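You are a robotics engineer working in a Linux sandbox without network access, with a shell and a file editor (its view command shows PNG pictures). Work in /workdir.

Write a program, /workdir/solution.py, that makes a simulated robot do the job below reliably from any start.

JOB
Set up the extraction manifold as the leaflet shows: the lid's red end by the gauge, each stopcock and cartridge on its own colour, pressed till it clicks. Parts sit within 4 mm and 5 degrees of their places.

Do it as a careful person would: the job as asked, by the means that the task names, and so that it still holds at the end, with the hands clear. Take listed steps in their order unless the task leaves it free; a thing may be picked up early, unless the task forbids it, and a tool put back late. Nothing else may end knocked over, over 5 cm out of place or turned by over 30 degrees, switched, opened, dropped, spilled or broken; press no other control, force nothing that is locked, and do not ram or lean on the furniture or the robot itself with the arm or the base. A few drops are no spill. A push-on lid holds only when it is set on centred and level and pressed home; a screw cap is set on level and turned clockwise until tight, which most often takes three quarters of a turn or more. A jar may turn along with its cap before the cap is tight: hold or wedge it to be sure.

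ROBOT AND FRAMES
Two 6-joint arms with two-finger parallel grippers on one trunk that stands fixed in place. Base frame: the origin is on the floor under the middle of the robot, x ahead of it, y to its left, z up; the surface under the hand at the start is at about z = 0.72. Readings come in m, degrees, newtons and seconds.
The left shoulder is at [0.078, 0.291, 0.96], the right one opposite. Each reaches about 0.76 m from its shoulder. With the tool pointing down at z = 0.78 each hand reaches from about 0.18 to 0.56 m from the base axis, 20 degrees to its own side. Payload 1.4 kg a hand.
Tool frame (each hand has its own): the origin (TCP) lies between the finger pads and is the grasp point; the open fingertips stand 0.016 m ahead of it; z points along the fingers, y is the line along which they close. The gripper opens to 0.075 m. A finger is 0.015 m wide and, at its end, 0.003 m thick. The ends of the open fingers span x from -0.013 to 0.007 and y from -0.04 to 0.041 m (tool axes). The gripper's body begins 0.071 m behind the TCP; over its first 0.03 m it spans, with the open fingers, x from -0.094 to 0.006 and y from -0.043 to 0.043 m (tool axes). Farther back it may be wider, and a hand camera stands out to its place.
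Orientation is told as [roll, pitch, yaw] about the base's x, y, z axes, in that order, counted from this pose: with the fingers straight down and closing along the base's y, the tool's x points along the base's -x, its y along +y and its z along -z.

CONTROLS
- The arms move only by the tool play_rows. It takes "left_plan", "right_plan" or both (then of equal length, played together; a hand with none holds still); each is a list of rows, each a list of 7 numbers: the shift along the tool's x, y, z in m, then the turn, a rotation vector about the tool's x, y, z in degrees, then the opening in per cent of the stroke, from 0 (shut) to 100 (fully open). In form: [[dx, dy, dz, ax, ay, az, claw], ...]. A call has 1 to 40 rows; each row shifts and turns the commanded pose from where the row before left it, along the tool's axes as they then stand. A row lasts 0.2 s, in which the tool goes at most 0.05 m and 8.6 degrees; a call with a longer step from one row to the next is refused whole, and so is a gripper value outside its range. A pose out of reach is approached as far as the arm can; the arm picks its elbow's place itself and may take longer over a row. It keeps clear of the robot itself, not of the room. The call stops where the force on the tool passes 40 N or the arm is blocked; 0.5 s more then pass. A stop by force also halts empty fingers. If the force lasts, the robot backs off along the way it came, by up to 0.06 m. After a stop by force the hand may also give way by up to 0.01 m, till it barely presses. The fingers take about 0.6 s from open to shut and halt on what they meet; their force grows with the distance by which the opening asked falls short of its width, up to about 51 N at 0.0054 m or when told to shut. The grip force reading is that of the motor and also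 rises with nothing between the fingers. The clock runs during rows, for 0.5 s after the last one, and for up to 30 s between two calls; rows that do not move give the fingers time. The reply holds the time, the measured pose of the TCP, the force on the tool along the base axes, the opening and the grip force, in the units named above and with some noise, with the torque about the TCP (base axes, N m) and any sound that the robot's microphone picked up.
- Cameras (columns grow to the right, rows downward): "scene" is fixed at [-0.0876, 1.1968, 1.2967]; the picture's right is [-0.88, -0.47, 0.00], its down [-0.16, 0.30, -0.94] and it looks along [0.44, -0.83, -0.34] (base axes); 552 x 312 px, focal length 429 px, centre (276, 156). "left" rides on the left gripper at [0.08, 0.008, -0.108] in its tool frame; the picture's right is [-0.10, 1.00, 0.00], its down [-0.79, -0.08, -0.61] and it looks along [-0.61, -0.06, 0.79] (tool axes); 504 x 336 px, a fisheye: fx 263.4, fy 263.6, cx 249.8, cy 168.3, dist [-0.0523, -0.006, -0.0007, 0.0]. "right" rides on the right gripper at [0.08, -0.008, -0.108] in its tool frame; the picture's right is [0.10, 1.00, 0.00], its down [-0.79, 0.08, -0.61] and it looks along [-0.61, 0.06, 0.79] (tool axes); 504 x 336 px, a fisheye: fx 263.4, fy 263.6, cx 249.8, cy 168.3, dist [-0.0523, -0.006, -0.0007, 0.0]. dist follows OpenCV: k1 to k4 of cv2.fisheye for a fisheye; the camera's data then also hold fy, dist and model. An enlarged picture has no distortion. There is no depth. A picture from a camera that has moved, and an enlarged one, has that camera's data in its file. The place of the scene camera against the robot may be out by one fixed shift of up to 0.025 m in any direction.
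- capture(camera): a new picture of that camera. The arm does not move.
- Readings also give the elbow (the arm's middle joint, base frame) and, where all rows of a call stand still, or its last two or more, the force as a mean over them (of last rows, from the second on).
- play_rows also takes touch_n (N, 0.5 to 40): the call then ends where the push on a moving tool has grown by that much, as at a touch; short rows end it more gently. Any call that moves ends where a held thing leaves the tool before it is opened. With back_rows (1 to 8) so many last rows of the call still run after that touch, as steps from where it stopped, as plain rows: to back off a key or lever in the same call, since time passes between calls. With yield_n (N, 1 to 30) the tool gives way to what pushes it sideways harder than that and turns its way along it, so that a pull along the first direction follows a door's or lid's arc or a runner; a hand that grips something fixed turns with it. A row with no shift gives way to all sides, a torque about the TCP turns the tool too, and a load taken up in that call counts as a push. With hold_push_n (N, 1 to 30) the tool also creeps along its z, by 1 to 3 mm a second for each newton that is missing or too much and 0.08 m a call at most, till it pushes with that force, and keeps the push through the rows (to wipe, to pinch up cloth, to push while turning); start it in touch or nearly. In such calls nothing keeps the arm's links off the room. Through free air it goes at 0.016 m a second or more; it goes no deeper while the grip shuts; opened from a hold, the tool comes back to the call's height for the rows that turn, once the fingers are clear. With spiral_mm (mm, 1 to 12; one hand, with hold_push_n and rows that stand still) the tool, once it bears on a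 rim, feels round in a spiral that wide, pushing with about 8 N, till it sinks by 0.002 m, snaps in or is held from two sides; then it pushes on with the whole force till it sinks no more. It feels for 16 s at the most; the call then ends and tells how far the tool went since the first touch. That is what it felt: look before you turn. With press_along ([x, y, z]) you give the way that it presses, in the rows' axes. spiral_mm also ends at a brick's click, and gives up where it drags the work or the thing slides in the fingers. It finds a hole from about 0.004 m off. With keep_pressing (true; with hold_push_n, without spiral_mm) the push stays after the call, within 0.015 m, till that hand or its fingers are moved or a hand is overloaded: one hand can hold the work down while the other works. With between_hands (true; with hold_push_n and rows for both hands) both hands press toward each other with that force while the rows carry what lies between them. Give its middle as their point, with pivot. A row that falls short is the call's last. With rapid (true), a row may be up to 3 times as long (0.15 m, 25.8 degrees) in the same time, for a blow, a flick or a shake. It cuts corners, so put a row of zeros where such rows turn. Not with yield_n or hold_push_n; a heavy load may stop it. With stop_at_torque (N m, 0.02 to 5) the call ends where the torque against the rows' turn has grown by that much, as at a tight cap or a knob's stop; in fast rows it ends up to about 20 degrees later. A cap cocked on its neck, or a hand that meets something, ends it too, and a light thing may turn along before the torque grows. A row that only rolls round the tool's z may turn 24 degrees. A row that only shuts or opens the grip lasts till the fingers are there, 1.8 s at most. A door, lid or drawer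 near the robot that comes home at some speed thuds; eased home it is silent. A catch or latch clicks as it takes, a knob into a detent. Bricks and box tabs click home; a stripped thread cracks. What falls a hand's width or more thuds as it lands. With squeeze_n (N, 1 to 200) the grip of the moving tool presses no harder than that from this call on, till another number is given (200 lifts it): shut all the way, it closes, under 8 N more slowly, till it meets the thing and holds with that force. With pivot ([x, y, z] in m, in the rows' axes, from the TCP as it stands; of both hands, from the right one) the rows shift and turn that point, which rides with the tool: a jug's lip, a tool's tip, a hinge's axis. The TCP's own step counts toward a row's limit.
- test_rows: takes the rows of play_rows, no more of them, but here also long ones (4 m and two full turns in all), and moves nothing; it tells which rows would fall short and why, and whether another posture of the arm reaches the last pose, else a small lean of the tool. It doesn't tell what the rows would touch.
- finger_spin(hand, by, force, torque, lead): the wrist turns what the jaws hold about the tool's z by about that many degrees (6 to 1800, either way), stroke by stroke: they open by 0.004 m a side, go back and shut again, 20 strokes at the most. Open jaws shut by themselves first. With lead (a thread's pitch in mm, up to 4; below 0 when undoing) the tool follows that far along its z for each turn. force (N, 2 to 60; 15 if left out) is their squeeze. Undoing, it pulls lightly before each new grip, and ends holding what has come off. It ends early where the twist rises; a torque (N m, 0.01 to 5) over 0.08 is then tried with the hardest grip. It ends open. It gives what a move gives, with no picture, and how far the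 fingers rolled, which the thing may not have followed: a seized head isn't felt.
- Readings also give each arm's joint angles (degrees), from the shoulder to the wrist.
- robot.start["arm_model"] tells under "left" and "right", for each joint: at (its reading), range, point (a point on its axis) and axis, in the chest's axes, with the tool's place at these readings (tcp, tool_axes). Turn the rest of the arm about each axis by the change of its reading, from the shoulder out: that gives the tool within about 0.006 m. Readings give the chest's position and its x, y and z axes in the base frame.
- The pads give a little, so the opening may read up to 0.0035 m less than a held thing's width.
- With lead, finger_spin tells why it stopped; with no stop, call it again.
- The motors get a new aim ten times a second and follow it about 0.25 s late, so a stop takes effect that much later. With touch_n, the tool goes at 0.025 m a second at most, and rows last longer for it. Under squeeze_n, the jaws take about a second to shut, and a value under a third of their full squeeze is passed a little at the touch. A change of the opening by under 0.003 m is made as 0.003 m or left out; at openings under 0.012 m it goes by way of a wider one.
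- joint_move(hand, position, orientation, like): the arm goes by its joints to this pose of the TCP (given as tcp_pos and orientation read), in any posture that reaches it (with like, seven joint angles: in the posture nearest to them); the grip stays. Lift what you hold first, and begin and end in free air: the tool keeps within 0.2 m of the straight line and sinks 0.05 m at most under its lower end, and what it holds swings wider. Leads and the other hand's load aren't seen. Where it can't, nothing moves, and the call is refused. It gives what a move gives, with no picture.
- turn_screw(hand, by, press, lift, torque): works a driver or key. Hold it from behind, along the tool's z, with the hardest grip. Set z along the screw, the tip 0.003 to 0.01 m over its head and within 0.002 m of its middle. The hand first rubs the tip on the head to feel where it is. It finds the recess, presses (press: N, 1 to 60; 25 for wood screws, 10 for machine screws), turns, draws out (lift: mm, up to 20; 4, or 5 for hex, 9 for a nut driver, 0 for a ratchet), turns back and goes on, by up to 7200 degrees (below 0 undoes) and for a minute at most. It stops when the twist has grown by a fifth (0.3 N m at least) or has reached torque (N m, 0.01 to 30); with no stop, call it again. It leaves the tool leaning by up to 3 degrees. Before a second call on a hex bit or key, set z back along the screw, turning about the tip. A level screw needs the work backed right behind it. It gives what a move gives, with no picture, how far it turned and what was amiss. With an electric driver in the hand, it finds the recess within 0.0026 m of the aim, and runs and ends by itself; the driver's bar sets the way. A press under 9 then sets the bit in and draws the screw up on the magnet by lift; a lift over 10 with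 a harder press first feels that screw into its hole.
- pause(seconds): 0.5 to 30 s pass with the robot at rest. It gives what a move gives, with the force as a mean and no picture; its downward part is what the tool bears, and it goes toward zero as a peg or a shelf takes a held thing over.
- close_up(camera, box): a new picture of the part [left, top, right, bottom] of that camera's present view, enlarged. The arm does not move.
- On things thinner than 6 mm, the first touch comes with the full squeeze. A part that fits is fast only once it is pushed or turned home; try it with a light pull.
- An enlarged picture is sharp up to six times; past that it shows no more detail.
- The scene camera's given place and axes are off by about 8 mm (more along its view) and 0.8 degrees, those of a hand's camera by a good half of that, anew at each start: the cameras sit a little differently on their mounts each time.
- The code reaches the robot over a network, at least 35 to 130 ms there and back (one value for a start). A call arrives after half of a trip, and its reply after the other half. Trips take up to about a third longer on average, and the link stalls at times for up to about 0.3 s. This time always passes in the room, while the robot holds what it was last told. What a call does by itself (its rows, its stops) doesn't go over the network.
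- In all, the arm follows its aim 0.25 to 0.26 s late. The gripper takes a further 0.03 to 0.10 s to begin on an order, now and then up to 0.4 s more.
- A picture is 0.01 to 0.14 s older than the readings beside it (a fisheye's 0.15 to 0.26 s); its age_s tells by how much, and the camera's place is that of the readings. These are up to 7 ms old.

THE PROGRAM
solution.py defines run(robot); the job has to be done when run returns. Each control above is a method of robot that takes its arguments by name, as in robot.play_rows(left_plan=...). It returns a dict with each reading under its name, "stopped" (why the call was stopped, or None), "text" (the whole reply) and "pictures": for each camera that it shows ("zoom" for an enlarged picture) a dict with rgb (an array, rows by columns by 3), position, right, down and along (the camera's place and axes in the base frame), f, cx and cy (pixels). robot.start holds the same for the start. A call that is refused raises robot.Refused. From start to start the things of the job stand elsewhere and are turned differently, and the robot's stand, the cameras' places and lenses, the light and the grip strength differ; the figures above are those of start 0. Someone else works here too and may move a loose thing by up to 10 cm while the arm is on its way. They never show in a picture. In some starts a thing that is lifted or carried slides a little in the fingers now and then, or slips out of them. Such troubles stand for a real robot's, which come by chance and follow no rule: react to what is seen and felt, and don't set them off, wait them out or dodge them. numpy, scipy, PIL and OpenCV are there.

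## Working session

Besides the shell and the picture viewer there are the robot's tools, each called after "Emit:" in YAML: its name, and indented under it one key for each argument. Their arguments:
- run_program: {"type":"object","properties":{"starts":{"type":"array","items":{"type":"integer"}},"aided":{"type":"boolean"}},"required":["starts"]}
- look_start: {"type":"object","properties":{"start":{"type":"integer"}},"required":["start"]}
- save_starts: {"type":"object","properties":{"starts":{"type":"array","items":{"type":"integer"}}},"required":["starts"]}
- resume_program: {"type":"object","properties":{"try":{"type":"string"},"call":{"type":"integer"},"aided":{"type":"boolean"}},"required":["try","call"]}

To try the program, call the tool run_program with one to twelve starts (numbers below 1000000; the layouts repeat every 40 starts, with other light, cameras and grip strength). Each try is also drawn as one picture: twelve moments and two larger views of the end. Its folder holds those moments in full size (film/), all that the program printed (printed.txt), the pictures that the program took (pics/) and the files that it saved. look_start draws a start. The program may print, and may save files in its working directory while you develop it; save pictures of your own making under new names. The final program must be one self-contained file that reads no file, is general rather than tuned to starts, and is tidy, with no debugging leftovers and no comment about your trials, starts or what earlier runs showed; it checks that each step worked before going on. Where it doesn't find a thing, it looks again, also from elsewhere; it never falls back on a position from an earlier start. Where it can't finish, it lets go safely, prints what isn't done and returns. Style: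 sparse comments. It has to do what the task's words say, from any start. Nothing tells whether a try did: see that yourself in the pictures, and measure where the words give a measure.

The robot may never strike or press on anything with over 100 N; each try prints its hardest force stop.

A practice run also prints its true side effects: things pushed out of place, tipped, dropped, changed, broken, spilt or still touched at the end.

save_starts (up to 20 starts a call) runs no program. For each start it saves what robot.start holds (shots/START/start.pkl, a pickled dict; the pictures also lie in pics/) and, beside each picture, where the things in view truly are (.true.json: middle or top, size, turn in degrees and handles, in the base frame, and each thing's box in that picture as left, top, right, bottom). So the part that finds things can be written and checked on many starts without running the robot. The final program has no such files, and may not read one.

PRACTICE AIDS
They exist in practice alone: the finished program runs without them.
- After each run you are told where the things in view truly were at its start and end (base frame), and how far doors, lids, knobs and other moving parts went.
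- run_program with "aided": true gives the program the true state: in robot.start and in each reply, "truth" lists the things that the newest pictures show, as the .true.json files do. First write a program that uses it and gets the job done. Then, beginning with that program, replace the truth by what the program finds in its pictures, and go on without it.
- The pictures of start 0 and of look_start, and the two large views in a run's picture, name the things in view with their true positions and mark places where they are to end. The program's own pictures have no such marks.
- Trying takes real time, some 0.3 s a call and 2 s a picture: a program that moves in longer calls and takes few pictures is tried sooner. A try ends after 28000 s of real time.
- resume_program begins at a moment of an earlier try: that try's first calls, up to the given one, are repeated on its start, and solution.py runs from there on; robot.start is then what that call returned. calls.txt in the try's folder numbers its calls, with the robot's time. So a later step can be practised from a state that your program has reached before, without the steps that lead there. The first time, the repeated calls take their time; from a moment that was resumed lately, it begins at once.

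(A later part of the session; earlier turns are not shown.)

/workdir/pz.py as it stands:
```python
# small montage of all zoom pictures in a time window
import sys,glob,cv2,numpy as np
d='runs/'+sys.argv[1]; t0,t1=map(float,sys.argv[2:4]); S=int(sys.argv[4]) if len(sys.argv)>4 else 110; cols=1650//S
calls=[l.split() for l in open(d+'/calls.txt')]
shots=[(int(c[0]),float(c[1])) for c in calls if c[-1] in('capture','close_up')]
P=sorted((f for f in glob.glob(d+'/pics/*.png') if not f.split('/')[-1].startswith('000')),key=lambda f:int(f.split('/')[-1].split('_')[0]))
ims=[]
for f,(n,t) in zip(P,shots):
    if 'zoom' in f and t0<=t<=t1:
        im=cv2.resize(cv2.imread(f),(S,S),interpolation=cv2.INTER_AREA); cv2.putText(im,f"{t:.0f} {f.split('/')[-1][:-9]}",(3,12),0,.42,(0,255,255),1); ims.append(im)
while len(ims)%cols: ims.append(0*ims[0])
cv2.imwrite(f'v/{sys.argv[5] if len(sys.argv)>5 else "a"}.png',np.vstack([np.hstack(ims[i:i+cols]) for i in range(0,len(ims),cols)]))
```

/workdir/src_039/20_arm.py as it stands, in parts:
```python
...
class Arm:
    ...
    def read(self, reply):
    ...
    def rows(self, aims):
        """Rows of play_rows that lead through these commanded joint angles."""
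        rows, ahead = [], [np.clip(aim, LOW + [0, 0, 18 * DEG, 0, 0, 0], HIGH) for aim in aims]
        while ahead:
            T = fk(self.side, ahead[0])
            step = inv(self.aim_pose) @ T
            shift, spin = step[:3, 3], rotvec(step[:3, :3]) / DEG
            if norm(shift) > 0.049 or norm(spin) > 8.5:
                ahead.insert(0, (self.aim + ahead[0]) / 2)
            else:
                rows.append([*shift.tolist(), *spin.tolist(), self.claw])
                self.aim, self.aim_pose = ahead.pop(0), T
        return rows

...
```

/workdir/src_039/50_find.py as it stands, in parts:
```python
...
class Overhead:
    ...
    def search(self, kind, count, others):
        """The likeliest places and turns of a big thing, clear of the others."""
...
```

```bash
cd /workdir && grep -h "PECK stopcock lid" runs/03[0148]_*/log.txt | awk '{print $NF, $(NF-1)}' | tr -d '[]' | awk '{v=$1; if (v=="") v=$2; print v}' | python3 -c "
import sys,numpy as np
v=np.array([float(x.split()[0]) for x in sys.stdin if x.strip()])
print(len(v)); print(np.histogram(v,bins=np.arange(-14,6,1)))"; grep -h -A3 "dipped" runs/034_start60/log.txt | grep -v nudge | head -80; grep -h " show " runs/03[48]_*/log.txt | head -90
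```

```text
423
(array([  0,   4,  24,  82, 138, 112,   9,   0,   0,   0,  10,  13,  16,
        12,   2,   1,   0,   0,   0]), array([-14, -13, -12, -11, -10,  -9,  -8,  -7,  -6,  -5,  -4,  -3,  -2,
        -1,   0,   1,   2,   3,   4,   5]))
[162] dipped [-0.74  0.46 -1.89]
[163] PECK vial carrier 0 [-0.55  0.46 -9.71]
[167] lowered [-0.74 -0.1   0.87]
[170] leave 0 -0.05 -0.1 -0.3 -2
--
[198] dipped [-2.02 -0.04 -4.49]
[200] PECK vial carrier 0 [ -1.87  -0.4  -10.89]
[203] lowered [-2.23 -0.58  1.63]
[206] leave 0 -0.05 -0.1 -0.3 -2
--
[231] dipped [-1.41  0.54 -5.39]
[233] PECK vial carrier 0 [ -2.16   0.12 -12.96]
[236] lowered [-3.04 -0.72  1.96]
[239] leave 0 -0.05 -0.1 -0.3 -2
--
[267] dipped [-1.36 -0.02 -2.61]
[268] PECK vial carrier 0 [ -1.     0.07 -10.68]
[272] lowered [-1.65  0.05  1.8 ]
[275] leave 0 -0.05 -0.1 -0.3 -2
--
[306] dipped [-1.5   0.55 -2.5 ]
[308] PECK vial carrier 0 [ -1.83   0.25 -11.08]
[311] lowered [-0.96 -1.28  0.09]
[314] leave 0 -0.05 -0.1 -0.3 -2
--
[354] dipped [-0.31 -0.39 -2.53]
[356] PECK vial carrier 0 [-0.03 -1.6  -9.51]
[359] lowered [-0.57 -1.71  1.17]
[362] leave 0 -0.05 -0.1 -0.3 -2
--
[542] dipped [-0.72 -0.5  -3.21]
[544] PECK stopcock stopcock rack 0 [ -3.18  -0.65 -10.42]
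[545] lowered [-1.92 -0.7  -0.72]
[548] leave 0 -0.05 -0.1 -0.3 -2
--
[605] dipped [-0.27  1.04 -2.75]
[606] PECK stopcock lid 0 [-1.16  0.98 -9.45]
[608] press 8 13.42 [-1.35  0.32 -0.42] None
[609] press 14 13.6 [-3.2   0.83 -2.3 ] None
--
[648] dipped [-0.41 -0.48 -1.47]
[650] PECK stopcock stopcock rack 0 [ -1.77  -1.43 -10.3 ]
[651] lowered [-1.34 -0.66 -0.48]
[654] leave 0 -0.05 -0.1 -0.3 -2
--
[712] dipped [-0.35  0.36 -2.29]
[714] PECK stopcock lid 0 [-0.6   0.56 -9.92]
[715] lowered [-0.09  0.3   0.16]
[718] leave 0 -0.05 -0.1 -0.3 -2
--
[760] dipped [-0.62  0.57 -2.24]
[762] PECK stopcock lid 0 [-0.73  1.02 -9.27]
[763] press 8 16.2 [-0.59  1.17 -1.07] None
[764] press 14 16.34 [-1.39  1.23 -1.84] None
--
[817] dipped [-0.92 -1.55 -4.21]
[818] PECK stopcock stopcock rack 0 [-1.25 -0.48 -9.87]
[819] lowered [-0.05 -1.24  0.96]
[822] leave 0 -0.05 -0.1 -0.3 -2
--
[876] dipped [-0.75  0.05 -2.66]
[878] PECK stopcock lid 0 [-0.95 -0.06 -9.66]
[879] press 8 17.51 [-1.22 -0.42 -0.98] None
[880] press 14 17.59 [-2.17 -0.62 -2.18] None
--
[947] dipped [-0.13  0.54 -2.25]
[948] PECK stopcock lid 0 [ 0.05  1.23 -8.62]
[950] press 8 21.49 [0.28 1.42 0.01] None
[951] press 14 21.67 [ 0.12  2.32 -1.53] None
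--
[1012] dipped [ 0.13 -0.18 -1.68]
[1014] PECK stopcock lid 0 [-0.32  0.16 -8.63]
[1015] press 8 29.6 [-0.63 -0.15  0.22] None
[1016] press 14 30.24 [-0.7   0.01 -0.92] None
--
[1098] dipped [ 0.01 -0.6  -2.15]
[1100] PECK stopcock lid 0 [ -0.35   0.37 -10.47]
[1101] lowered [-0.03  0.29  0.51]
[1104] leave 0 -0.05 -0.1 -0.3 -2
--
[745] fit87 show red stopcock q0.66 [5.34 2.07 1.94] [-1.55 -0.06 -1.71]
[841] fit100 show orange stopcock q0.73 [1.71 1.02 1.92] [ 1.    1.75 -1.03]
[906] fit105 show yellow stopcock q0.74 [2.55 1.03 1.88] [-0.32  1.23  1.22]
[1014] fit119 show green stopcock q0.65 [-0.37 -6.16 -2.33] [20.81 12.04 -3.83]
[1110] fit131 show blue stopcock q0.70 [ 4.6  -1.19  0.28] [12.33  6.51  7.32]
[1233] fit144 show purple stopcock q0.74 [ 1.87 -2.16  2.43] [-0.54  0.86  0.82]
[948] fit104 show orange stopcock q0.71 [-2.18  3.21  0.11] [ 0.7  -0.55  0.14]
[1079] fit119 show yellow stopcock q0.70 [-2.11  0.45  0.37] [-0.69  1.25  1.64]
[1228] fit141 show green stopcock q0.73 [-0.78  0.66 -0.51] [-0.78  0.43 -1.83]
[1267] fit150 show green stopcock q0.75 [ 0.48  3.85 -1.47] [-16.46  -5.37 -15.7 ]
[1367] fit164 show blue stopcock q0.76 [-1.14 -1.86 -0.45] [-1.31  2.95  0.12]
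[1431] fit175 show purple stopcock q0.66 [2.45 0.79 1.01] [-0.64  0.99 -0.59]
[1511] fit187 show purple stopcock q0.76 [-3.27 -0.02  2.81] [-1.34  1.87 -0.79]
[1694] fit208 show red stopcock q0.70 [-2.51 -1.59 -0.9 ] [-0.42  0.01 -0.93]
[548] fit65 show red stopcock q0.67 [-0.37 -1.14  2.26] [-0.05 -0.71 -2.28]
[659] fit77 show orange stopcock q0.56 [-0.85  1.68  3.25] [-0.98 -0.    2.4 ]
[752] fit88 show yellow stopcock q0.68 [-5.26 -4.3   0.27] [ 0.97 -1.04  0.94]
[876] fit109 show green stopcock q0.72 [-1.68 -3.21  0.65] [ 2.45 -0.16 -1.54]
[980] fit122 show blue stopcock q0.77 [-0.87  2.17  3.33] [ 2.42  0.17 -0.94]
[1051] fit128 show purple stopcock q0.74 [-0.57 -3.86 -0.33] [-2.94 -4.82 -8.78]
[581] fit66 show red stopcock q0.73 [-0.8  -2.77 -0.7 ] [0.56 0.89 1.61]
[683] fit81 show orange stopcock q0.66 [ 0.   -0.68 -1.68] [-1.62  0.02  0.32]
[740] fit88 show orange stopcock q0.62 [ 3.16 -0.69  2.55] [ 0.55  6.38 16.05]
[855] fit104 show yellow stopcock q0.76 [-1.82 -0.02  2.34] [ 5.35 -1.45 -7.82]
[921] fit110 show green stopcock q0.51 [-3.26 -1.4   1.22] [ 3.26 -1.77  0.69]
[993] fit116 show blue stopcock q0.61 [-1.28 -2.65  7.5 ] [0.36 0.95 2.87]
[1137] fit136 show purple stopcock q0.61 [ 3.65 -3.37  5.15] [-0.87 -1.08 -1.1 ]
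[569] fit59 show red stopcock q0.77 [-3.59 -3.03 -1.41] [ 7.07  3.05 11.22]
[707] fit80 show orange stopcock q0.75 [-1.3  -2.82  4.34] [  9.8  -26.48 -27.9 ]
[799] fit93 show yellow stopcock q0.66 [-1.25 -2.8   4.41] [ 0.74 -0.15  2.12]
[971] fit113 show green stopcock q0.77 [-1.56 -1.22  5.52] [-9.1   6.72 28.26]
[1088] fit127 show blue stopcock q0.76 [-2.19 -0.34  5.64] [0.13 4.05 3.96]
[1238] fit147 show purple stopcock q0.76 [-1.58  4.83  0.21] [  1.05  -6.88 -17.73]
[610] fit74 show red stopcock q0.72 [ 3.75 -0.08  3.05] [-0.08  1.19  0.87]
[713] fit86 show orange stopcock q0.69 [ 1.41 -1.94  2.23] [-0.83  0.65 -0.36]
[812] fit99 show yellow stopcock q0.79 [-3.87 -1.45  4.33] [-0.77  1.65  1.73]
[917] fit114 show green stopcock q0.56 [-1.04 -3.8   3.69] [0.75 1.25 1.52]
[982] fit120 show blue stopcock q0.74 [-2.88 -0.06  1.8 ] [0.59 0.8  1.11]
[1050] fit128 show purple stopcock q0.72 [3.37 0.01 1.56] [-12.21  11.04  -6.41]
[635] fit68 show red stopcock q0.73 [-0.11 -3.1   2.58] [ 0.57 -0.34  0.06]
[754] fit80 show orange stopcock q0.72 [-0.51 -1.69  2.16] [0.28 0.14 0.77]
[834] fit87 show yellow stopcock q0.74 [-0.19 -0.32 -2.11] [-6.13  1.74 -8.04]
[978] fit105 show green stopcock q0.75 [ 1.16 -1.17  2.01] [-0.99 -1.09  0.11]
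[1117] fit120 show blue stopcock q0.77 [1.22 0.05 0.66] [-0.56  0.33  0.98]
[1180] fit127 show purple stopcock q0.74 [ 1.58  2.81 -0.5 ] [-2.58 -0.73 -6.82]
[505] fit63 show red stopcock q0.75 [-0.22 -2.87  3.65] [-0.93  0.71  0.98]
[614] fit79 show orange stopcock q0.62 [-4.82 -3.93  0.09] [ 1.03 -0.67  0.16]
[708] fit91 show yellow stopcock q0.63 [-0.55 -2.39  2.21] [-1.24 -0.17  0.94]
[768] fit97 show green stopcock q0.62 [-5.75  0.44  5.58] [ 0.37 -0.82 -0.6 ]
[920] fit115 show blue stopcock q0.71 [0.67 0.41 2.25] [-0.26 -0.18  0.44]
[1046] fit132 show purple stopcock q0.69 [0.17 1.01 2.56] [-0.24  0.2   0.67]
[570] fit72 show red stopcock q0.65 [ 1.57 -2.35  2.64] [0.06 2.74 8.61]
[672] fit88 show orange stopcock q0.74 [ 1.32 -1.45  3.33] [-0.65  1.49  1.04]
[773] fit101 show yellow stopcock q0.66 [ 2.07 -3.46  3.17] [-0.74  0.6  -0.33]
[880] fit117 show green stopcock q0.67 [-0.03  2.28  1.45] [ 0.03 -2.43 -0.22]
[995] fit132 show blue stopcock q0.64 [-0.51 -1.87  3.2 ] [ 0.59 -0.46 -0.84]
[1094] fit145 show purple stopcock q0.60 [ 1.26 -4.66  3.12] [ 0.22  0.04 -0.36]
[639] fit72 show red stopcock q0.66 [2.85 0.47 5.16] [1.26 0.11 0.69]
[822] fit95 show orange stopcock q0.66 [-0.29 -2.36  2.26] [1.12 0.01 0.45]
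[941] fit108 show yellow stopcock q0.70 [-0.39 -1.28  2.09] [0.66 0.89 1.34]
[1069] fit123 show green stopcock q0.52 [ 0.29 -1.33  1.42] [ 0.89 -0.26  1.05]
[1188] fit136 show blue stopcock q0.58 [-1.51 -3.14  7.61] [ 1.86 -0.37  0.47]
[1353] fit154 show blue stopcock q0.66 [-2.67  3.41  1.62] [ 1.5  -0.75 -1.93]
[1506] fit178 show purple stopcock q0.64 [-1.97 -2.57  4.67] [ 0.63 -0.3   0.73]
[620] fit70 show red stopcock q0.71 [1.89 0.17 5.34] [ 0.56 -0.14  0.44]
[790] fit96 show yellow stopcock q0.73 [-1.16  0.51  0.69] [ 1.56 -0.39 -1.78]
[905] fit108 show blue stopcock q0.75 [-1.82 -1.53 -1.98] [-0.02  0.69  0.61]
[1012] fit121 show purple stopcock q0.76 [-0.65  0.23  3.27] [ 0.64 -0.29  1.21]
[493] fit53 show red stopcock q0.62 [ 0.03  1.41 -0.68] [-0.85  0.38  0.94]
[594] fit66 show orange stopcock q0.62 [1.12 1.02 2.03] [-0.84  0.48  0.21]
[707] fit79 show yellow stopcock q0.74 [-0.28 -0.24  3.17] [-1.01  0.07 -0.34]
[812] fit91 show green stopcock q0.67 [-0.06 -1.05  3.86] [-0.76 -0.17 -1.13]
[862] fit96 show blue stopcock q0.67 [ 2.32 -1.25  0.34] [-0.47 -0.15 -0.14]
[999] fit114 show purple stopcock q0.78 [-0.59 -5.24  2.79] [-0.26  1.58 -3.99]
```

```bash
cd /workdir && python3 - <<'E'
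import glob,re
n=0
for f in sorted(glob.glob('runs/0[23]*/log.txt')):
    L=open(f).read().splitlines()
    for i,l in enumerate(L):
        if 'SAYS' in l and ('snap' in l or 'click' in l):
            # what came next
            nxt=[x for x in L[i+1:i+4] if 'SAYS' not in x][:1]
            if nxt and not re.search(r'\] press ',nxt[0]):
                last=[x for x in L[:i] if '] seat' in x][-1]; leg=[x for x in L[:i] if '] leg' in x or '] ==' in x][-1]
                print(f[5:-8],l[:60],'|',nxt[0][:70],'|',last[:60])
E
```

```text
022_start13 [679] SAYS heard: snap | [679] anchored left True [ 0.06  0.15 -0.5   0.23 -0.36 -0.15] | [659] seat 6.024 lid 0 0
022_start13 [784] SAYS heard: snap | [784] anchored left True [-0.02  0.09 -0.33  0.15 -0.45  0.05] | [700] seat 4.901 lid 0 0
022_start13 [886] SAYS heard: snap | [886] anchored left True [-0.04  0.09 -0.45  0.21 -0.17 -0.03] | [866] seat 3.888 lid 0 0
022_start13 [991] SAYS heard: snap | [991] anchored left True [ 0.04  0.17 -0.36  0.19 -0.16 -0.03] | [960] seat 5.702 lid 0 0
022_start13 [1360] SAYS heard: snap | [1360] anchored right True [-0.08 -0.1  -0.07  0.05 -0.11 -0.  ] | [1350] seat 5.424 green stopcock -142.5 0
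022_start14 [624] SAYS heard: snap | [624] anchored left True [ 0.03 -0.29  0.39 -0.19  0.43  0.14] | [604] seat 3.749 lid 0 0
022_start17 [1229] SAYS heard: snap | [1229] anchored left True [ 0.05 -0.07 -0.1  -0.06 -0.16  0.03] | [1207] seat 3.042 lid 0 0
022_start17 [1497] SAYS heard: snap | [1497] anchored left True [-0.03 -0.27 -0.06 -0.18 -0.2   0.05] | [1486] seat 3.74 purple stopcock -75 0
022_start17 [1587] SAYS heard: snap | [1587] anchored right True [-0.07 -0.15  0.18 -0.11 -0.14  0.01] | [1565] seat 6.031 orange stopcock -97.5 0
022_start19 [650] SAYS heard: snap | [650] PECK stopcock lid 0 [ -0.69   1.54 -10.53] | [639] seat 0.1365 lid 0 0
022_start19 [861] SAYS heard: snap | [861] PECK stopcock lid 0 [ -1.01   0.76 -11.14] | [848] seat 0.1768 lid 0 0
022_start45 [1247] SAYS heard: snap | [1247] anchored right True [ 0.02 -0.07  0.11 -0.06  0.03  0.04] | [1233] seat 6.102 green stopcock -112.5 0
022_start46 [1504] SAYS heard: snap | [1504] anchored right True [-0.11  0.03 -0.28  0.14 -0.35  0.01] | [1491] seat 5.529 green stopcock 75 0
022_start46 [1562] SAYS heard: snap | [1562] anchored right True [-0.07 -0.02 -0.08  0.07 -0.23  0.16] | [1530] seat 6.343 blue stopcock 82.5 0
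022_start48 [838] SAYS heard: snap | [838] PECK stopcock lid 0 [ 0.    0.14 -8.99] | [826] seat 0.7891 lid 0 0
022_start48 [1218] SAYS heard: snap | [1218] PECK stopcock lid 0 [ -1.9   -1.31 -10.78] | [1201] seat 2.69 lid 0 0
023_start20 [1039] SAYS heard: snap | [1039] anchored left True [ 0.14 -0.88  0.64  0.08  0.09  0.07] | [988] seat 0.1846 lid 0 0
023_start20 [1162] SAYS heard: snap | [1162] anchored right True [-0.07 -0.16 -0.02 -0.04 -0.11 -0.03] | [1140] seat 5.862 orange stopcock 22.5 0
023_start25 [812] SAYS heard: snap | [812] anchored left True [-0.06 -0.21 -0.11  0.27  0.37 -0.02] | [790] seat 3.418 lid 0 0
023_start25 [1097] SAYS heard: snap | [1097] anchored left True [-0.02 -0.16  0.16 -0.15 -0.18 -0.02] | [1077] seat 2.296 lid 0 0
023_start25 [1521] SAYS heard: snap | [1521] anchored right True [ 0.04 -0.08 -0.14  0.16 -0.03  0.13] | [1495] seat 6.493 green stopcock -120 0
023_start25 [1619] SAYS heard: snap | [1619] anchored right True [ 0.1   0.06 -0.26 -0.05  0.25  0.09] | [1597] seat 5.316 blue stopcock 45 0
028_start268 [1313] SAYS heard: snap | [1313] PECK stopcock lid 3 [ -2.16   0.35 -11.29] | [1258] seat 3.466 lid 0 0
028_start268 [1530] SAYS heard: snap | [1530] anchored right True [ 0.02 -0.18 -0.12  0.12 -0.08 -0.07] | [1505] seat 6.05 orange stopcock -97.5 0
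028_start32 [1318] SAYS heard: snap | [1318] anchored left True [ 0.15 -0.2  -0.02 -0.13 -0.    0.47] | [1300] seat 4.248 lid 0 0
028_start32 [1491] SAYS heard: snap | [1491] anchored right True [-0.06 -0.04 -0.15 -0.    0.09 -0.05] | [1473] seat 5.885 yellow stopcock -172.5 0
028_start38 [1296] SAYS heard: snap | [1296] PECK stopcock lid 3 [ -0.26   0.47 -10.73] | [1230] seat 1.129 lid 0 0
028_start38 [1529] SAYS heard: snap | [1529] anchored right True [ 0.08  0.1  -0.29  0.26  0.18  0.02] | [1503] seat 6.45 green stopcock -135 0
028_start39 [838] SAYS heard: snap | [838] PECK stopcock lid 0 [  0.15  -0.29 -10.98] | [810] seat 0.1972 lid -52.5 0
028_start39 [956] SAYS heard: snap | [956] anchored left True [ 0.02  0.14 -0.22 -0.06 -0.12  0.09] | [925] seat 3.615 lid 0 0
028_start39 [1207] SAYS heard: snap | [1207] anchored left True [ 0.03 -0.31  0.34 -0.36 -0.05  0.05] | [1168] seat 5.397 lid 0 0
030_start119 [928] SAYS heard: snap | [928] anchored left True [ 0.17 -0.19  0.39 -0.7  -0.16  0.4 ] | [909] seat 7.137 lid 0 0
030_start119 [1149] SAYS heard: snap | [1149] anchored left True [ 0.01  0.08 -0.3   0.03 -0.02  0.19] | [1111] seat 2.589 lid 0 0
030_start119 [1270] SAYS heard: snap | [1270] anchored left True [-0.01  0.12 -0.3   0.05 -0.1   0.11] | [1248] seat 3.672 lid 0 0
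030_start119 [1443] SAYS heard: snap | [1443] anchored left True [-0.   -0.15  0.06 -0.04 -0.29  0.09] | [1418] seat 4.007 lid 0 0
030_start119 [1503] SAYS heard: snap | [1503] anchored right True [ 0.02  0.01 -0.09  0.1   0.24 -0.05] | [1474] seat 5.32 lid 0 0
030_start119 [1684] SAYS heard: snap | [1684] anchored right True [ 0.02  0.1  -0.42  0.26  0.43 -0.08] | [1659] seat 5.031 lid 0 0
030_start119 [2013] SAYS heard: snap | [2013] anchored right True [ 0.   -0.05 -0.05 -0.01 -0.01 -0.02] | [1986] seat 5.257 green stopcock -30 0
030_start119 [2091] SAYS heard: snap | [2091] anchored right True [ 0.05 -0.17  0.2  -0.33  0.15 -0.04] | [2074] seat 4.57 blue stopcock -45 0
030_start40 [1053] SAYS heard: snap | [1053] anchored left True [ 0.1  -0.39  0.33 -0.39  0.07  0.14] | [1025] seat 3.824 lid 0 0
030_start40 [1565] SAYS heard: snap | [1565] anchored right True [ 0.12 -0.01 -0.05 -0.09  0.22 -0.06] | [1541] seat 5.844 green stopcock -120 0
030_start79 [950] SAYS heard: snap | [950] anchored left True [ 0.05  0.48 -1.23  0.61  0.06 -0.09] | [932] seat 3.105 lid 0 0
030_start79 [1184] SAYS heard: snap | [1184] anchored right True [-0.08 -0.01 -0.11 -0.07 -0.07 -0.13] | [1153] seat 5.464 lid 0 0
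030_start79 [1281] SAYS heard: snap | [1281] anchored right True [-0.09 -0.04 -0.06  0.01  0.43 -0.04] | [1259] seat 3.9 lid 0 0
030_start79 [2300] SAYS heard: snap | [2300] anchored right True [-0.09 -0.11 -0.48  0.35 -0.02 -0.28] | [2276] seat 5.288 blue stopcock -60 0
031_start159 [738] SAYS heard: snap | [738] anchored left True [ 0.02 -0.17 -0.24  0.   -0.07 -0.11] | [720] seat 3.428 lid 0 0
031_start159 [842] SAYS heard: snap | [842] anchored left True [-0.03 -0.1  -0.17 -0.03 -0.14 -0.14] | [814] seat 3.173 lid 0 0
031_start159 [973] SAYS heard: snap | [973] anchored left True [-0.02 -0.12 -0.16 -0.08 -0.19  0.09] | [959] seat 3.906 lid 0 0
031_start159 [1062] SAYS heard: snap | [1062] anchored right True [ 0.04  0.04 -0.07  0.04  0.29  0.08] | [1042] seat 4.13 lid 0 0
031_start159 [1201] SAYS heard: snap | [1201] anchored right True [-0.04  0.07 -0.23  0.07  0.06  0.01] | [1176] seat 3.954 lid 0 0
031_start159 [1536] SAYS heard: snap | [1536] anchored right True [ 0.04  0.1  -0.57  0.33  0.21 -0.08] | [1510] seat 5.294 green stopcock -37.5 0
031_start52 [1004] SAYS heard: snap | [1004] PECK stopcock lid 0 [  0.23  -1.54 -10.61] | [979] seat 0.3452 lid 0 0
031_start53 [702] SAYS heard: snap | [702] anchored left True [-0.08 -0.33  0.28 -0.69 -0.33 -0.03] | [671] seat 10.81 lid -7.5 0
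031_start53 [824] SAYS heard: snap | [824] anchored left True [-0.08 -0.18  0.13 -0.22 -0.23  0.06] | [811] seat 4.31 lid 0 0
031_start53 [938] SAYS heard: snap | [938] anchored left True [-0.05  0.    0.09 -0.03 -0.25 -0.05] | [909] seat 3.614 lid 0 0
031_start53 [1083] SAYS heard: snap | [1083] anchored left True [-0.04 -0.23  0.13 -0.17 -0.16 -0.06] | [1050] seat 4.493 lid 0 0
031_start53 [1134] SAYS heard: snap | [1134] PECK stopcock lid 0 [  0.1   -0.86 -11.12] | [1114] seat 2.962 lid 0 0
031_start53 [1330] SAYS heard: snap | [1330] anchored left True [ 0.09 -0.16 -0.02 -0.1   0.17  0.01] | [1307] seat 3.914 orange stopcock -135 0
031_start53 [1487] SAYS heard: snap | [1487] anchored right True [-0.02 -0.03 -0.1   0.06 -0.11  0.06] | [1463] seat 5.93 green stopcock -135 0
031_start54 [1039] SAYS heard: snap | [1039] anchored left True [-0.07  0.04 -0.28  0.08 -0.18 -0.15] | [1026] seat 3.617 lid 0 0
031_start54 [1149] SAYS heard: snap | [1149] anchored left True [-0.03 -0.04 -0.13  0.08 -0.14 -0.07] | [1117] seat 3.88 lid 0 0
031_start54 [1618] SAYS heard: snap | [1618] anchored left True [-0.06 -0.09 -0.01  0.04  0.07 -0.07] | [1605] seat 3.897 purple stopcock 127.5 0
031_start55 [1259] SAYS heard: snap | [1259] anchored right True [-0.08 -0.16  0.12  0.13 -0.15  0.24] | [1241] seat 4.368 green stopcock 15 0
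031_start57 [1613] SAYS heard: snap | [1613] anchored right True [-0.1  -0.17 -0.01  0.01 -0.19  0.01] | [1593] seat 6.314 orange stopcock -142.5 0
031_start85 [1354] SAYS heard: snap | [1354] anchored right True [ 0.05 -0.11  0.03 -0.01  0.18 -0.17] | [1338] seat 5.901 green stopcock -97.5 0
031_start86 [1388] SAYS heard: snap | [1388] anchored right True [-0.05 -0.06 -0.14  0.06 -0.12  0.1 ] | [1360] seat 5.65 green stopcock 67.5 0
031_start86 [1442] SAYS heard: snap | [1442] anchored right True [-0.03 -0.08  0.16 -0.03 -0.14  0.01] | [1432] seat 5.941 blue stopcock 82.5 0
031_start88 [1005] SAYS heard: snap | [1005] anchored right True [ 0.11 -0.16 -0.54  0.73  0.19 -0.12] | [974] seat 3.657 lid 0 0
031_start88 [1372] SAYS heard: snap | [1372] anchored left True [-0.06 -0.04 -0.35  0.06 -0.02 -0.03] | [1324] seat 7.214 lid 0 0
031_start88 [1909] SAYS heard: snap | [1909] anchored right True [-0.05 -0.14 -0.08 -0.07 -0.32 -0.25] | [1884] seat 4.567 purple stopcock 75 0
031_start89 [729] SAYS heard: snap | [729] PECK stopcock lid 0 [  0.15  -1.64 -11.32] | [702] seat 0.8363 lid -90 0
034_start128 [938] SAYS heard: snap | [938] anchored right True [ 0.02  0.18 -0.71  0.37  0.06  0.08] | [916] seat 1.572 lid 0 0
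034_start128 [1044] SAYS heard: snap | [1044] anchored left True [ 0.05  0.11 -0.15 -0.02  0.03  0.03] | [1024] seat 7.037 lid 0 0
034_start128 [1144] SAYS heard: snap | [1144] anchored left True [-0.08  0.02 -0.03  0.14  0.27  0.02] | [1110] seat 5.31 lid 0 0
034_start199 [987] SAYS heard: snap | [987] anchored left True [ 0.01 -0.18 -0.54  0.45 -0.27 -0.01] | [948] seat 4.91 lid 0 0
034_start199 [1155] SAYS heard: snap | [1155] anchored left True [ 0.   -0.2  -0.22  0.08 -0.18 -0.08] | [1094] seat 3.237 lid 0 0
034_start199 [1288] SAYS heard: snap | [1288] anchored right True [ 0.07  0.03 -0.07 -0.14  0.22 -0.06] | [1267] seat 12.38 lid -30 0
034_start199 [1392] SAYS heard: snap | [1392] anchored right True [ 0.04 -0.   -0.26 -0.08 -0.03 -0.3 ] | [1375] seat 4.071 lid 0 0
034_start199 [1593] SAYS heard: snap | [1593] anchored right True [-0.04  0.06 -0.38  0.02  0.08 -0.18] | [1518] seat 3.46 lid 0 0
034_start199 [1759] SAYS heard: snap | [1759] anchored left True [ 0.05 -0.32  0.08 -0.21 -0.28 -0.01] | [1694] seat 3.682 lid 0 0
034_start199 [2088] SAYS heard: snap | [2088] anchored right True [-0.01  0.16 -0.06 -0.25 -0.01 -0.08] | [2060] seat 5.619 green stopcock 52.5 0
034_start59 [768] SAYS heard: snap | [768] PECK stopcock lid 0 [-0.78 -0.34 -9.49] | [752] seat 0.4065 lid 0 0
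034_start60 [1552] SAYS heard: snap | [1552] anchored right True [-0.   -0.15  0.2   0.03 -0.38 -0.2 ] | [1504] seat 4.785 blue stopcock 0 0
034_start64 [1296] SAYS heard: snap | [1296] anchored right True [-0.06  0.16 -0.45  0.34 -0.1  -0.  ] | [1265] seat 5.796 green stopcock 60 0
034_start65 [862] SAYS heard: snap | [862] anchored left True [-0.05  0.04  0.02 -0.31  0.15 -0.08] | [834] seat 3.779 lid 0 0
034_start65 [1147] SAYS heard: snap | [1147] anchored left True [-0.06  0.02 -0.29  0.11 -0.17 -0.08] | [1117] seat 2.624 lid 0 0
034_start65 [1199] SAYS heard: snap | [1199] anchored right True [ 0.11 -0.05 -0.05 -0.04  0.02 -0.03] | [1180] seat 4.681 lid 0 0
034_start65 [1855] SAYS heard: snap | [1855] anchored right True [-0.04  0.08 -0.41 -0.1  -0.22 -0.02] | [1833] seat 4.95 blue stopcock 15 0
034_start65 [2020] SAYS heard: snap | [2020] anchored left True [-0.02 -0.01 -0.12  0.01 -0.05  0.07] | [2000] seat 8.16 orange stopcock -120 0
034_start66 [1192] SAYS heard: snap | [1192] anchored right True [ 0.04 -0.07  0.33 -0.5  -0.08  0.01] | [1170] seat 5.873 orange stopcock -90 0
034_start70 [1095] SAYS heard: snap | [1095] PECK stopcock lid 0 [-1.7   0.48 -9.67] | [1084] seat 0.3707 lid 0 0
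034_start70 [1871] SAYS heard: snap | [1871] anchored right True [ 0.04  0.19 -0.49  0.38  0.26  0.05] | [1847] seat 4.985 green stopcock -30 0
```

```bash
cd /workdir && awk '$2>=598 && $2<=636' runs/039_start116/calls.txt | paste -sd';' | sed 's/ s / /g; s/play_rows/p/g'; echo; awk '$2>=1125 && $2<=1180' runs/039_start97/calls.txt | paste -sd';' | sed 's/ s / /g; s/play_rows/p/g'; python3 pz.py 039_start97 1125 1150 330 a; python3 pz.py 039_start78 480 900 110 b; cat src/40_fit.py
```

```text
417 599.6 p;418 601.1 p;419 601.1 close_up;420 605.1 p;421 607.8 p;422 611.5 p;423 611.5 close_up;424 611.6 close_up;425 614.0 p;426 615.3 p;427 616.7 p;428 618.0 p;429 619.4 p;430 620.5 p;431 622.5 p;432 624.2 p;433 630.6 p;434 635.0 p;435 635.1 close_up;436 635.3 capture

711 1126.1 p;712 1126.2 close_up;713 1128.3 p;714 1131.5 p;715 1131.5 close_up;716 1135.0 p;717 1139.2 p;718 1143.3 p;719 1143.4 close_up;720 1143.4 close_up;721 1145.2 p;722 1146.2 p;723 1147.2 p;724 1148.1 p;725 1149.1 p;726 1149.1 close_up;727 1149.2 close_up;728 1150.9 p;729 1151.9 p;730 1152.8 p;731 1153.8 p;732 1154.8 p;733 1156.1 p;734 1157.5 p;735 1158.8 p;736 1160.2 p;737 1161.6 p;738 1163.4 p;739 1164.2 joint_move;740 1164.9 joint_move;741 1166.1 p;742 1167.7 p;743 1169.3 p;744 1173.3 p;745 1178.0 p;746 1178.0 close_up;747 1180.0 p
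# ---------------------------------------------------------------- fitting shapes to pictures

DRAWS = np.random.default_rng(0).normal(size=(600, 6)) * (np.arange(600) > 5)[:, None]
BARREL = np.array([0.0065 * heading(a * DEG) + z * EZ for a in range(0, 360, 10) for z in np.arange(0.011, 0.033, 0.0012)])


@dataclass(eq=False)
class Thing:
    kind: str
    pose: np.ndarray
    colour: int = UNKNOWN
    host: "Thing" = None
    depth: float = 0.0
    lost: bool = False
    fast: bool = False

    def __str__(self):
        return self.kind if self.colour == UNKNOWN else f"{COLOURS[self.colour]} {self.kind}"

    @property
    def shape(self):
        return SHAPES[self.kind]

    @property
    def solids(self):
        own = self.shape.solids
        return replace(own, pose=self.pose @ own.pose, paint=np.where(own.paint == OWN, self.colour, own.paint))

    @property
    def hull(self):
        return replace(HULLS[self.kind], pose=self.pose @ HULLS[self.kind].pose)

    @property
    def axis(self):
        return self.pose[:3, 2]

    @property
    def upright(self):
        return self.pose[2, 2] > 0.7

    @property
    def root(self):
        return self.host.root if self.host else self

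    def at(self, z=0.0, x=0.0, y=0.0):
        return apply(self.pose, [x, y, z])

    @property
    def centre(self):
        return self.at(EXTENT[self.kind][2] / 2)

    @property
    def middle(self):
        """The middle of a part's colour."""
        return self.at(LYING[self.kind][0]) if self.kind in LYING else self.centre

    @property
    def corners(self):
        return apply(self.pose, np.array(list(product((-0.5, 0.5), (-0.5, 0.5), (0, 1)))) * EXTENT[self.kind])

    def moved(self, change):
        return replace(self, pose=change @ self.pose)


def edge_strength(inner, outer, inside, outside, step):
    """From 0 to 1: how much two colours (hsv) and the step between them look like an edge between these paints."""
    coloured = (inner >= 0) & (inner < WHITE)
    suits = likeness(np.where(inner == GLASS, UNKNOWN, inner), inside, 0.7 * coloured) * likeness(outer, outside)
    suits *= 1 - 0.9 * ((coloured | (inner == GLASS) | (inner == BRASS)) & (inner != outer)) * likeness(inner, outside)
    suits *= (inside[..., 2] < outside[..., 2]) | ~np.isin(inner, (DARK, AMBER, GLASS)) | np.isin(outer, (DARK, AMBER))
    return (0.03 + suits) * step ** 2 / (step ** 2 + 0.1 ** 2)


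class Outline:
    """The edges of a thing that a view should show, and the steps in colour found across them."""

    def __init__(self, thing, view, others, reach=0.0):
        shape, own = thing.shape, thing.solids
        here, onward = shape.edges(apply(inv(thing.pose), view.eye))
        P = own.points(shape.k, here)
        pixels = view.project(P)
        along = view.project(own.points(shape.k, onward)) - pixels
        keep = np.flatnonzero((shape.lot < norm(along) / 5) & view.sees(pixels))
        keep = keep[in_sight(P[keep], view.eye, *view.other_arm)]
        P, pixels, k = P[keep], pixels[keep], shape.k[keep]
        normal = unit(along[keep] @ [[0, 1], [-1, 0]])

        scene = Solids.join([own] + [t.hull if t.kind == "tank" else t.solids for t in others])
        depth, hit, face = (a.reshape(2, -1) for a in scene.cast(view.eye, view.rays(np.r_[pixels - normal, pixels + normal])))
        flip = (hit[1] == k) & (hit[0] != k)
        normal[flip] *= -1
        depth, hit, face = (np.where(flip, a[::-1], a) for a in (depth, hit, face))
        distance = norm(P - view.eye)
        shown = (hit[0] == k) & ((hit[1] != k) | (face[0] != face[1])) & (depth[1] > distance - 0.003 - 3 * distance / view.lens.f[0])
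        paint = np.where((hit < 0) | (hit >= len(own)) & (scene.paint[hit] == GLASS), UNKNOWN, scene.paint[hit])
        alike = paint[0] == paint[1]
        shown &= ~alike | (((face[0] != face[1]) | own.mark[k] | (depth[1] > distance + 0.004)) & (paint[0] != GLASS))

        self.view, self.k, self.points = view, k[shown], P[shown]
        self.pixels, self.normal, self.paint = pixels[shown], normal[shown], paint[:, shown]
        self.scale = view.lens.f[0] / norm(thing.centre - view.eye)
        if reach and len(self):
            self._find_steps(int(np.clip(reach * self.scale, 3, 45)) + 3)

    def __len__(self):
        return len(self.k)

    def _find_steps(self, span):
        ticks = np.arange(-span, span + 1.0)
        line = self.pixels[:, None] + ticks[:, None] * self.normal[:, None]
        aside = self.normal[:, None] @ [[0, 1], [-1, 0]]
        rgb = sum(sample(self.view.balanced, line + s * aside) for s in (-1, 0, 1)) / 3
        slope = norm(rgb[:, 2:] - rgb[:, :-2])
        before, peak, after = slope[:, :-2], slope[:, 1:-1], slope[:, 2:]
        hsv, seen = hsv_of(rgb), self.view.sees(line)
        tops = (peak > before) & (peak >= after) & seen[:, :-4] & seen[:, 4:]
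        self.strength = tops * edge_strength(*self.paint[:, :, None], hsv[:, :-4], hsv[:, 4:], peak)
        self.places = ticks[2:-2] + np.clip((after - before) / (4 * peak - 2 * (after + before) + 1e-9), -0.5, 0.5)

    def misses(self, pixels, blur):
        """For the edge points at these pixels: how far off the likeliest step is, and its weight."""
        miss = self.places - ((pixels - self.pixels) * self.normal).sum(1)[:, None]
        score = self.strength / (1 + (miss / blur) ** 2) ** 2
        chosen = np.arange(len(self)), score.argmax(1)
        return miss[chosen], score[chosen]

    def scores(self, pixels=None):
        return self.misses(self.pixels if pixels is None else pixels, 2 + 0.00015 * self.scale)[1]

    def agreement(self, changes, blur):
        """For each rigid change of the thing, the summed strength of the blurred picture's steps under its edges."""
        few, width = slice(None, None, len(self) // 70 + 1), max(blur * self.scale, 1.2)
        image = cv2.blur(self.view.balanced, (int(0.75 * width) * 2 + 1,) * 2)
        pixels = self.view.project(self.points[few] @ changes[:, :3, :3].transpose(0, 2, 1) + changes[:, None, :3, 3])
        inside, outside = (sample(image, pixels + side * width * self.normal[few]) for side in (-1, 1))
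        strength = edge_strength(*self.paint[:, few], hsv_of(inside), hsv_of(outside), norm(outside - inside) * 0.7)
        return len(self) * (strength * self.view.sees(pixels)).mean(1)


def spread_matrix(shift, spin, frame=np.eye(3)):
    """The information in a guess of a pose that is good to these shifts and turns along the frame's axes."""
    B = np.kron(np.eye(2), frame)
    return B @ np.diag(np.r_[np.ones(3) * shift, np.ones(3) * spin] ** -2.0) @ B.T


def outlines_of(group, view, others, reach=0.0):
    outlines = [Outline(t, view, others + [u for u in group if u is not t], reach) for t in group]
    return [o for o in outlines if len(o)]


def likeliest(group, prior, views, others):
    """The rigid change of these things, among many drawn from the prior, that best lays their edges on those seen."""
    outlines = [o for view in views for o in outlines_of(group, view, others)]
    spread, leaders = np.linalg.cholesky(inv(prior)), np.zeros((6, 6))
    for count, shrink, blur in (600, 1.2, 0.002), (240, 0.35, 0.0012), (120, 0.12, 0.0007):
        trials = np.tile(leaders, (count // 6, 1)) + shrink * DRAWS[:count]
        changes = motion(trials @ spread.T, group[0].centre)
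        score = sum(o.agreement(changes, blur) for o in outlines) / (sum(map(len, outlines)) + 30) - 0.004 * norm(trials) ** 2
        leaders = trials[np.argsort(-score)[:6]]
    return changes[score.argmax()]


@dataclass
class Fit:
    thing: Thing
    change: np.ndarray
    scores: list
    views: list

    @property
    def count(self):
        return sum(map(len, self.scores))

    @property
    def quality(self):
        return sum(s.sum() for s in self.scores) / (self.count + 5)

    @property
    def support(self):
        """Unlike the quality, this grows with how much of the picture the fit accounts for."""
        return sum((s - 0.4).sum() for s in self.scores)


STEADY, FIXED, LOOSE = (spread_matrix(*spread) for spread in ((0.0003, 0.001), (1e-6, 1e-6), (0.003, 0.012)))


def fit_all(groups, priors, views, others, reach, changes=None):
    """Moves rigid groups of things, and the cameras, till the things' edges lie on those in the views.

    The priors, and the changes to begin from, are those of the groups and then those of the views."""
    n, centres = len(groups), [group[0].centre for group in groups] + [view.eye for view in views]
    changes = np.array(changes or [np.eye(4)] * len(centres))
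    for near in reach, reach / 2.5, reach / 6:
        placed, begun, outlines = [[t.moved(c) for t in group] for group, c in zip(groups, changes)], inv(changes), []
        for k, i in product(range(n), range(n, len(centres))):
            rest = others + [t for group in placed if group is not placed[k] for t in group]
            outlines += [(k, i, o) for o in outlines_of(placed[k], views[i - n].moved(changes[i]), rest, 1.5 * near)]
        for blur in near * np.array([1, 0.8, 0.6, 0.45]):
            H, scores = np.zeros((6 * len(centres),) * 2), [[np.zeros(0) for _ in views] for _ in groups]
            g = -np.concatenate([prior @ twist_of(*at) for prior, *at in zip(priors, changes, centres)])
            pivots, now = [apply(*at) for at in zip(changes, centres)], [v.moved(c) for v, c in zip(views, changes[n:])]
            for k, prior in enumerate(priors):
                H[6 * k:6 * k + 6, 6 * k:6 * k + 6] = prior
            for k, i, o in outlines:
                view, P = now[i - n], apply(changes[k] @ begun[k], o.points)
                pixels = view.project(P)
                miss, score = o.misses(pixels, max(blur * o.scale, 1.2 + 0.0001 * o.scale))
                scores[k][i - n] = np.r_[scores[k][i - n], o.scores(pixels)]
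                move = np.einsum("ni,nij->nj", o.normal, view.lens.slope(view.local(P))) @ view.pose[:3, :3].T
                J = np.hstack([move, cross(P - pivots[k], move), -move, cross(pivots[i] - P, move)])
                weight = score / (0.6 + 0.0001 * o.scale) ** 2 / (1 + len(P) / 60)
                both = np.r_[6 * k:6 * k + 6, 6 * i:6 * i + 6]
                H[np.ix_(both, both)] += J.T @ (J * weight[:, None])
                g[both] += J.T @ (miss * weight)
            changes = np.array([motion(*step) for step in zip(np.linalg.solve(H, g).reshape(-1, 6), pivots)]) @ changes
    return [Fit(group[0].moved(change), change, s, now) for group, change, s in zip(groups, changes, scores)]


def fit(group, prior, views, others, reach, start=np.eye(4)):
    """The last view is taken to be right, unless there are many."""
    plays = [STEADY] * (len(views) - 1) + [STEADY if len(views) > 3 else FIXED]
    return fit_all([group], [prior] + plays, views, others, reach, [start] + [np.eye(4)] * len(views))[0]


def best(fits):
    return max(fits, key=lambda found: found.quality, default=None)


def locate(group, prior, views, others):
    """The better of two fits: from where the things are thought to be, and from the likeliest place round there."""
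    found = fit(group, prior, views, others, 0.003)
    if found.quality < 0.75:
        found = best([found, fit(group, prior, views, others, 0.002, likeliest(group, prior, views, others))])
    return found


def best_roll(stopcock, views, others):
    """The stopcock turned about its axis to where its handle shows, or at least isn't missed."""
    def pale_patches(view):
        """Rays to the barrel, and how much more they look white than coloured."""
        points = apply(stopcock.pose, BARREL)
        rays, pixels = unit(points - view.eye), view.project(points)
        facing = -(rays * unit(apply(stopcock.pose, BARREL * (1, 1, 0)) - stopcock.at())).sum(1)
        seen = (facing > 0.45) & view.sees(pixels) & in_sight(points, view.eye, *view.other_arm)
        hsv = hsv_of(sample(view.balanced, pixels))
        return rays, seen * facing * (2 * likeness(PALE, hsv) - 1)

    def worth(place):
        guess, total = replace(stopcock, pose=place), -abs(spin_between(stopcock.pose, place))
        handle = guess.solids.paint == PALE
        for view, (rays, pale) in zip(views, patches):
            total += pale[guess.solids[handle].cast(view.eye, rays)[0] < norm(stopcock.centre - view.eye)].sum()
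            for o in outlines_of([guess], view, others, 0.0012):
                total += (o.misses(o.pixels, 2 + 0.0006 * o.scale)[1] - 0.35)[handle[o.k]].sum()
        return total

    patches = [pale_patches(view) for view in views]
    places = stopcock.pose @ pose(turn(2, np.arange(-180, 180, 12) * DEG))
    return replace(stopcock, pose=max(places[places[:, 2, 1] < 0.3], key=worth))


def pinpoint(group, prior, views, others):
    """Like locate, with any turn of a stopcock about its axis."""
    found = locate(group, prior, views, others)
    if group[0].kind == "stopcock":
        found = fit([best_roll(found.thing, views, others)], prior, views, others, 0.002)
    return found
```

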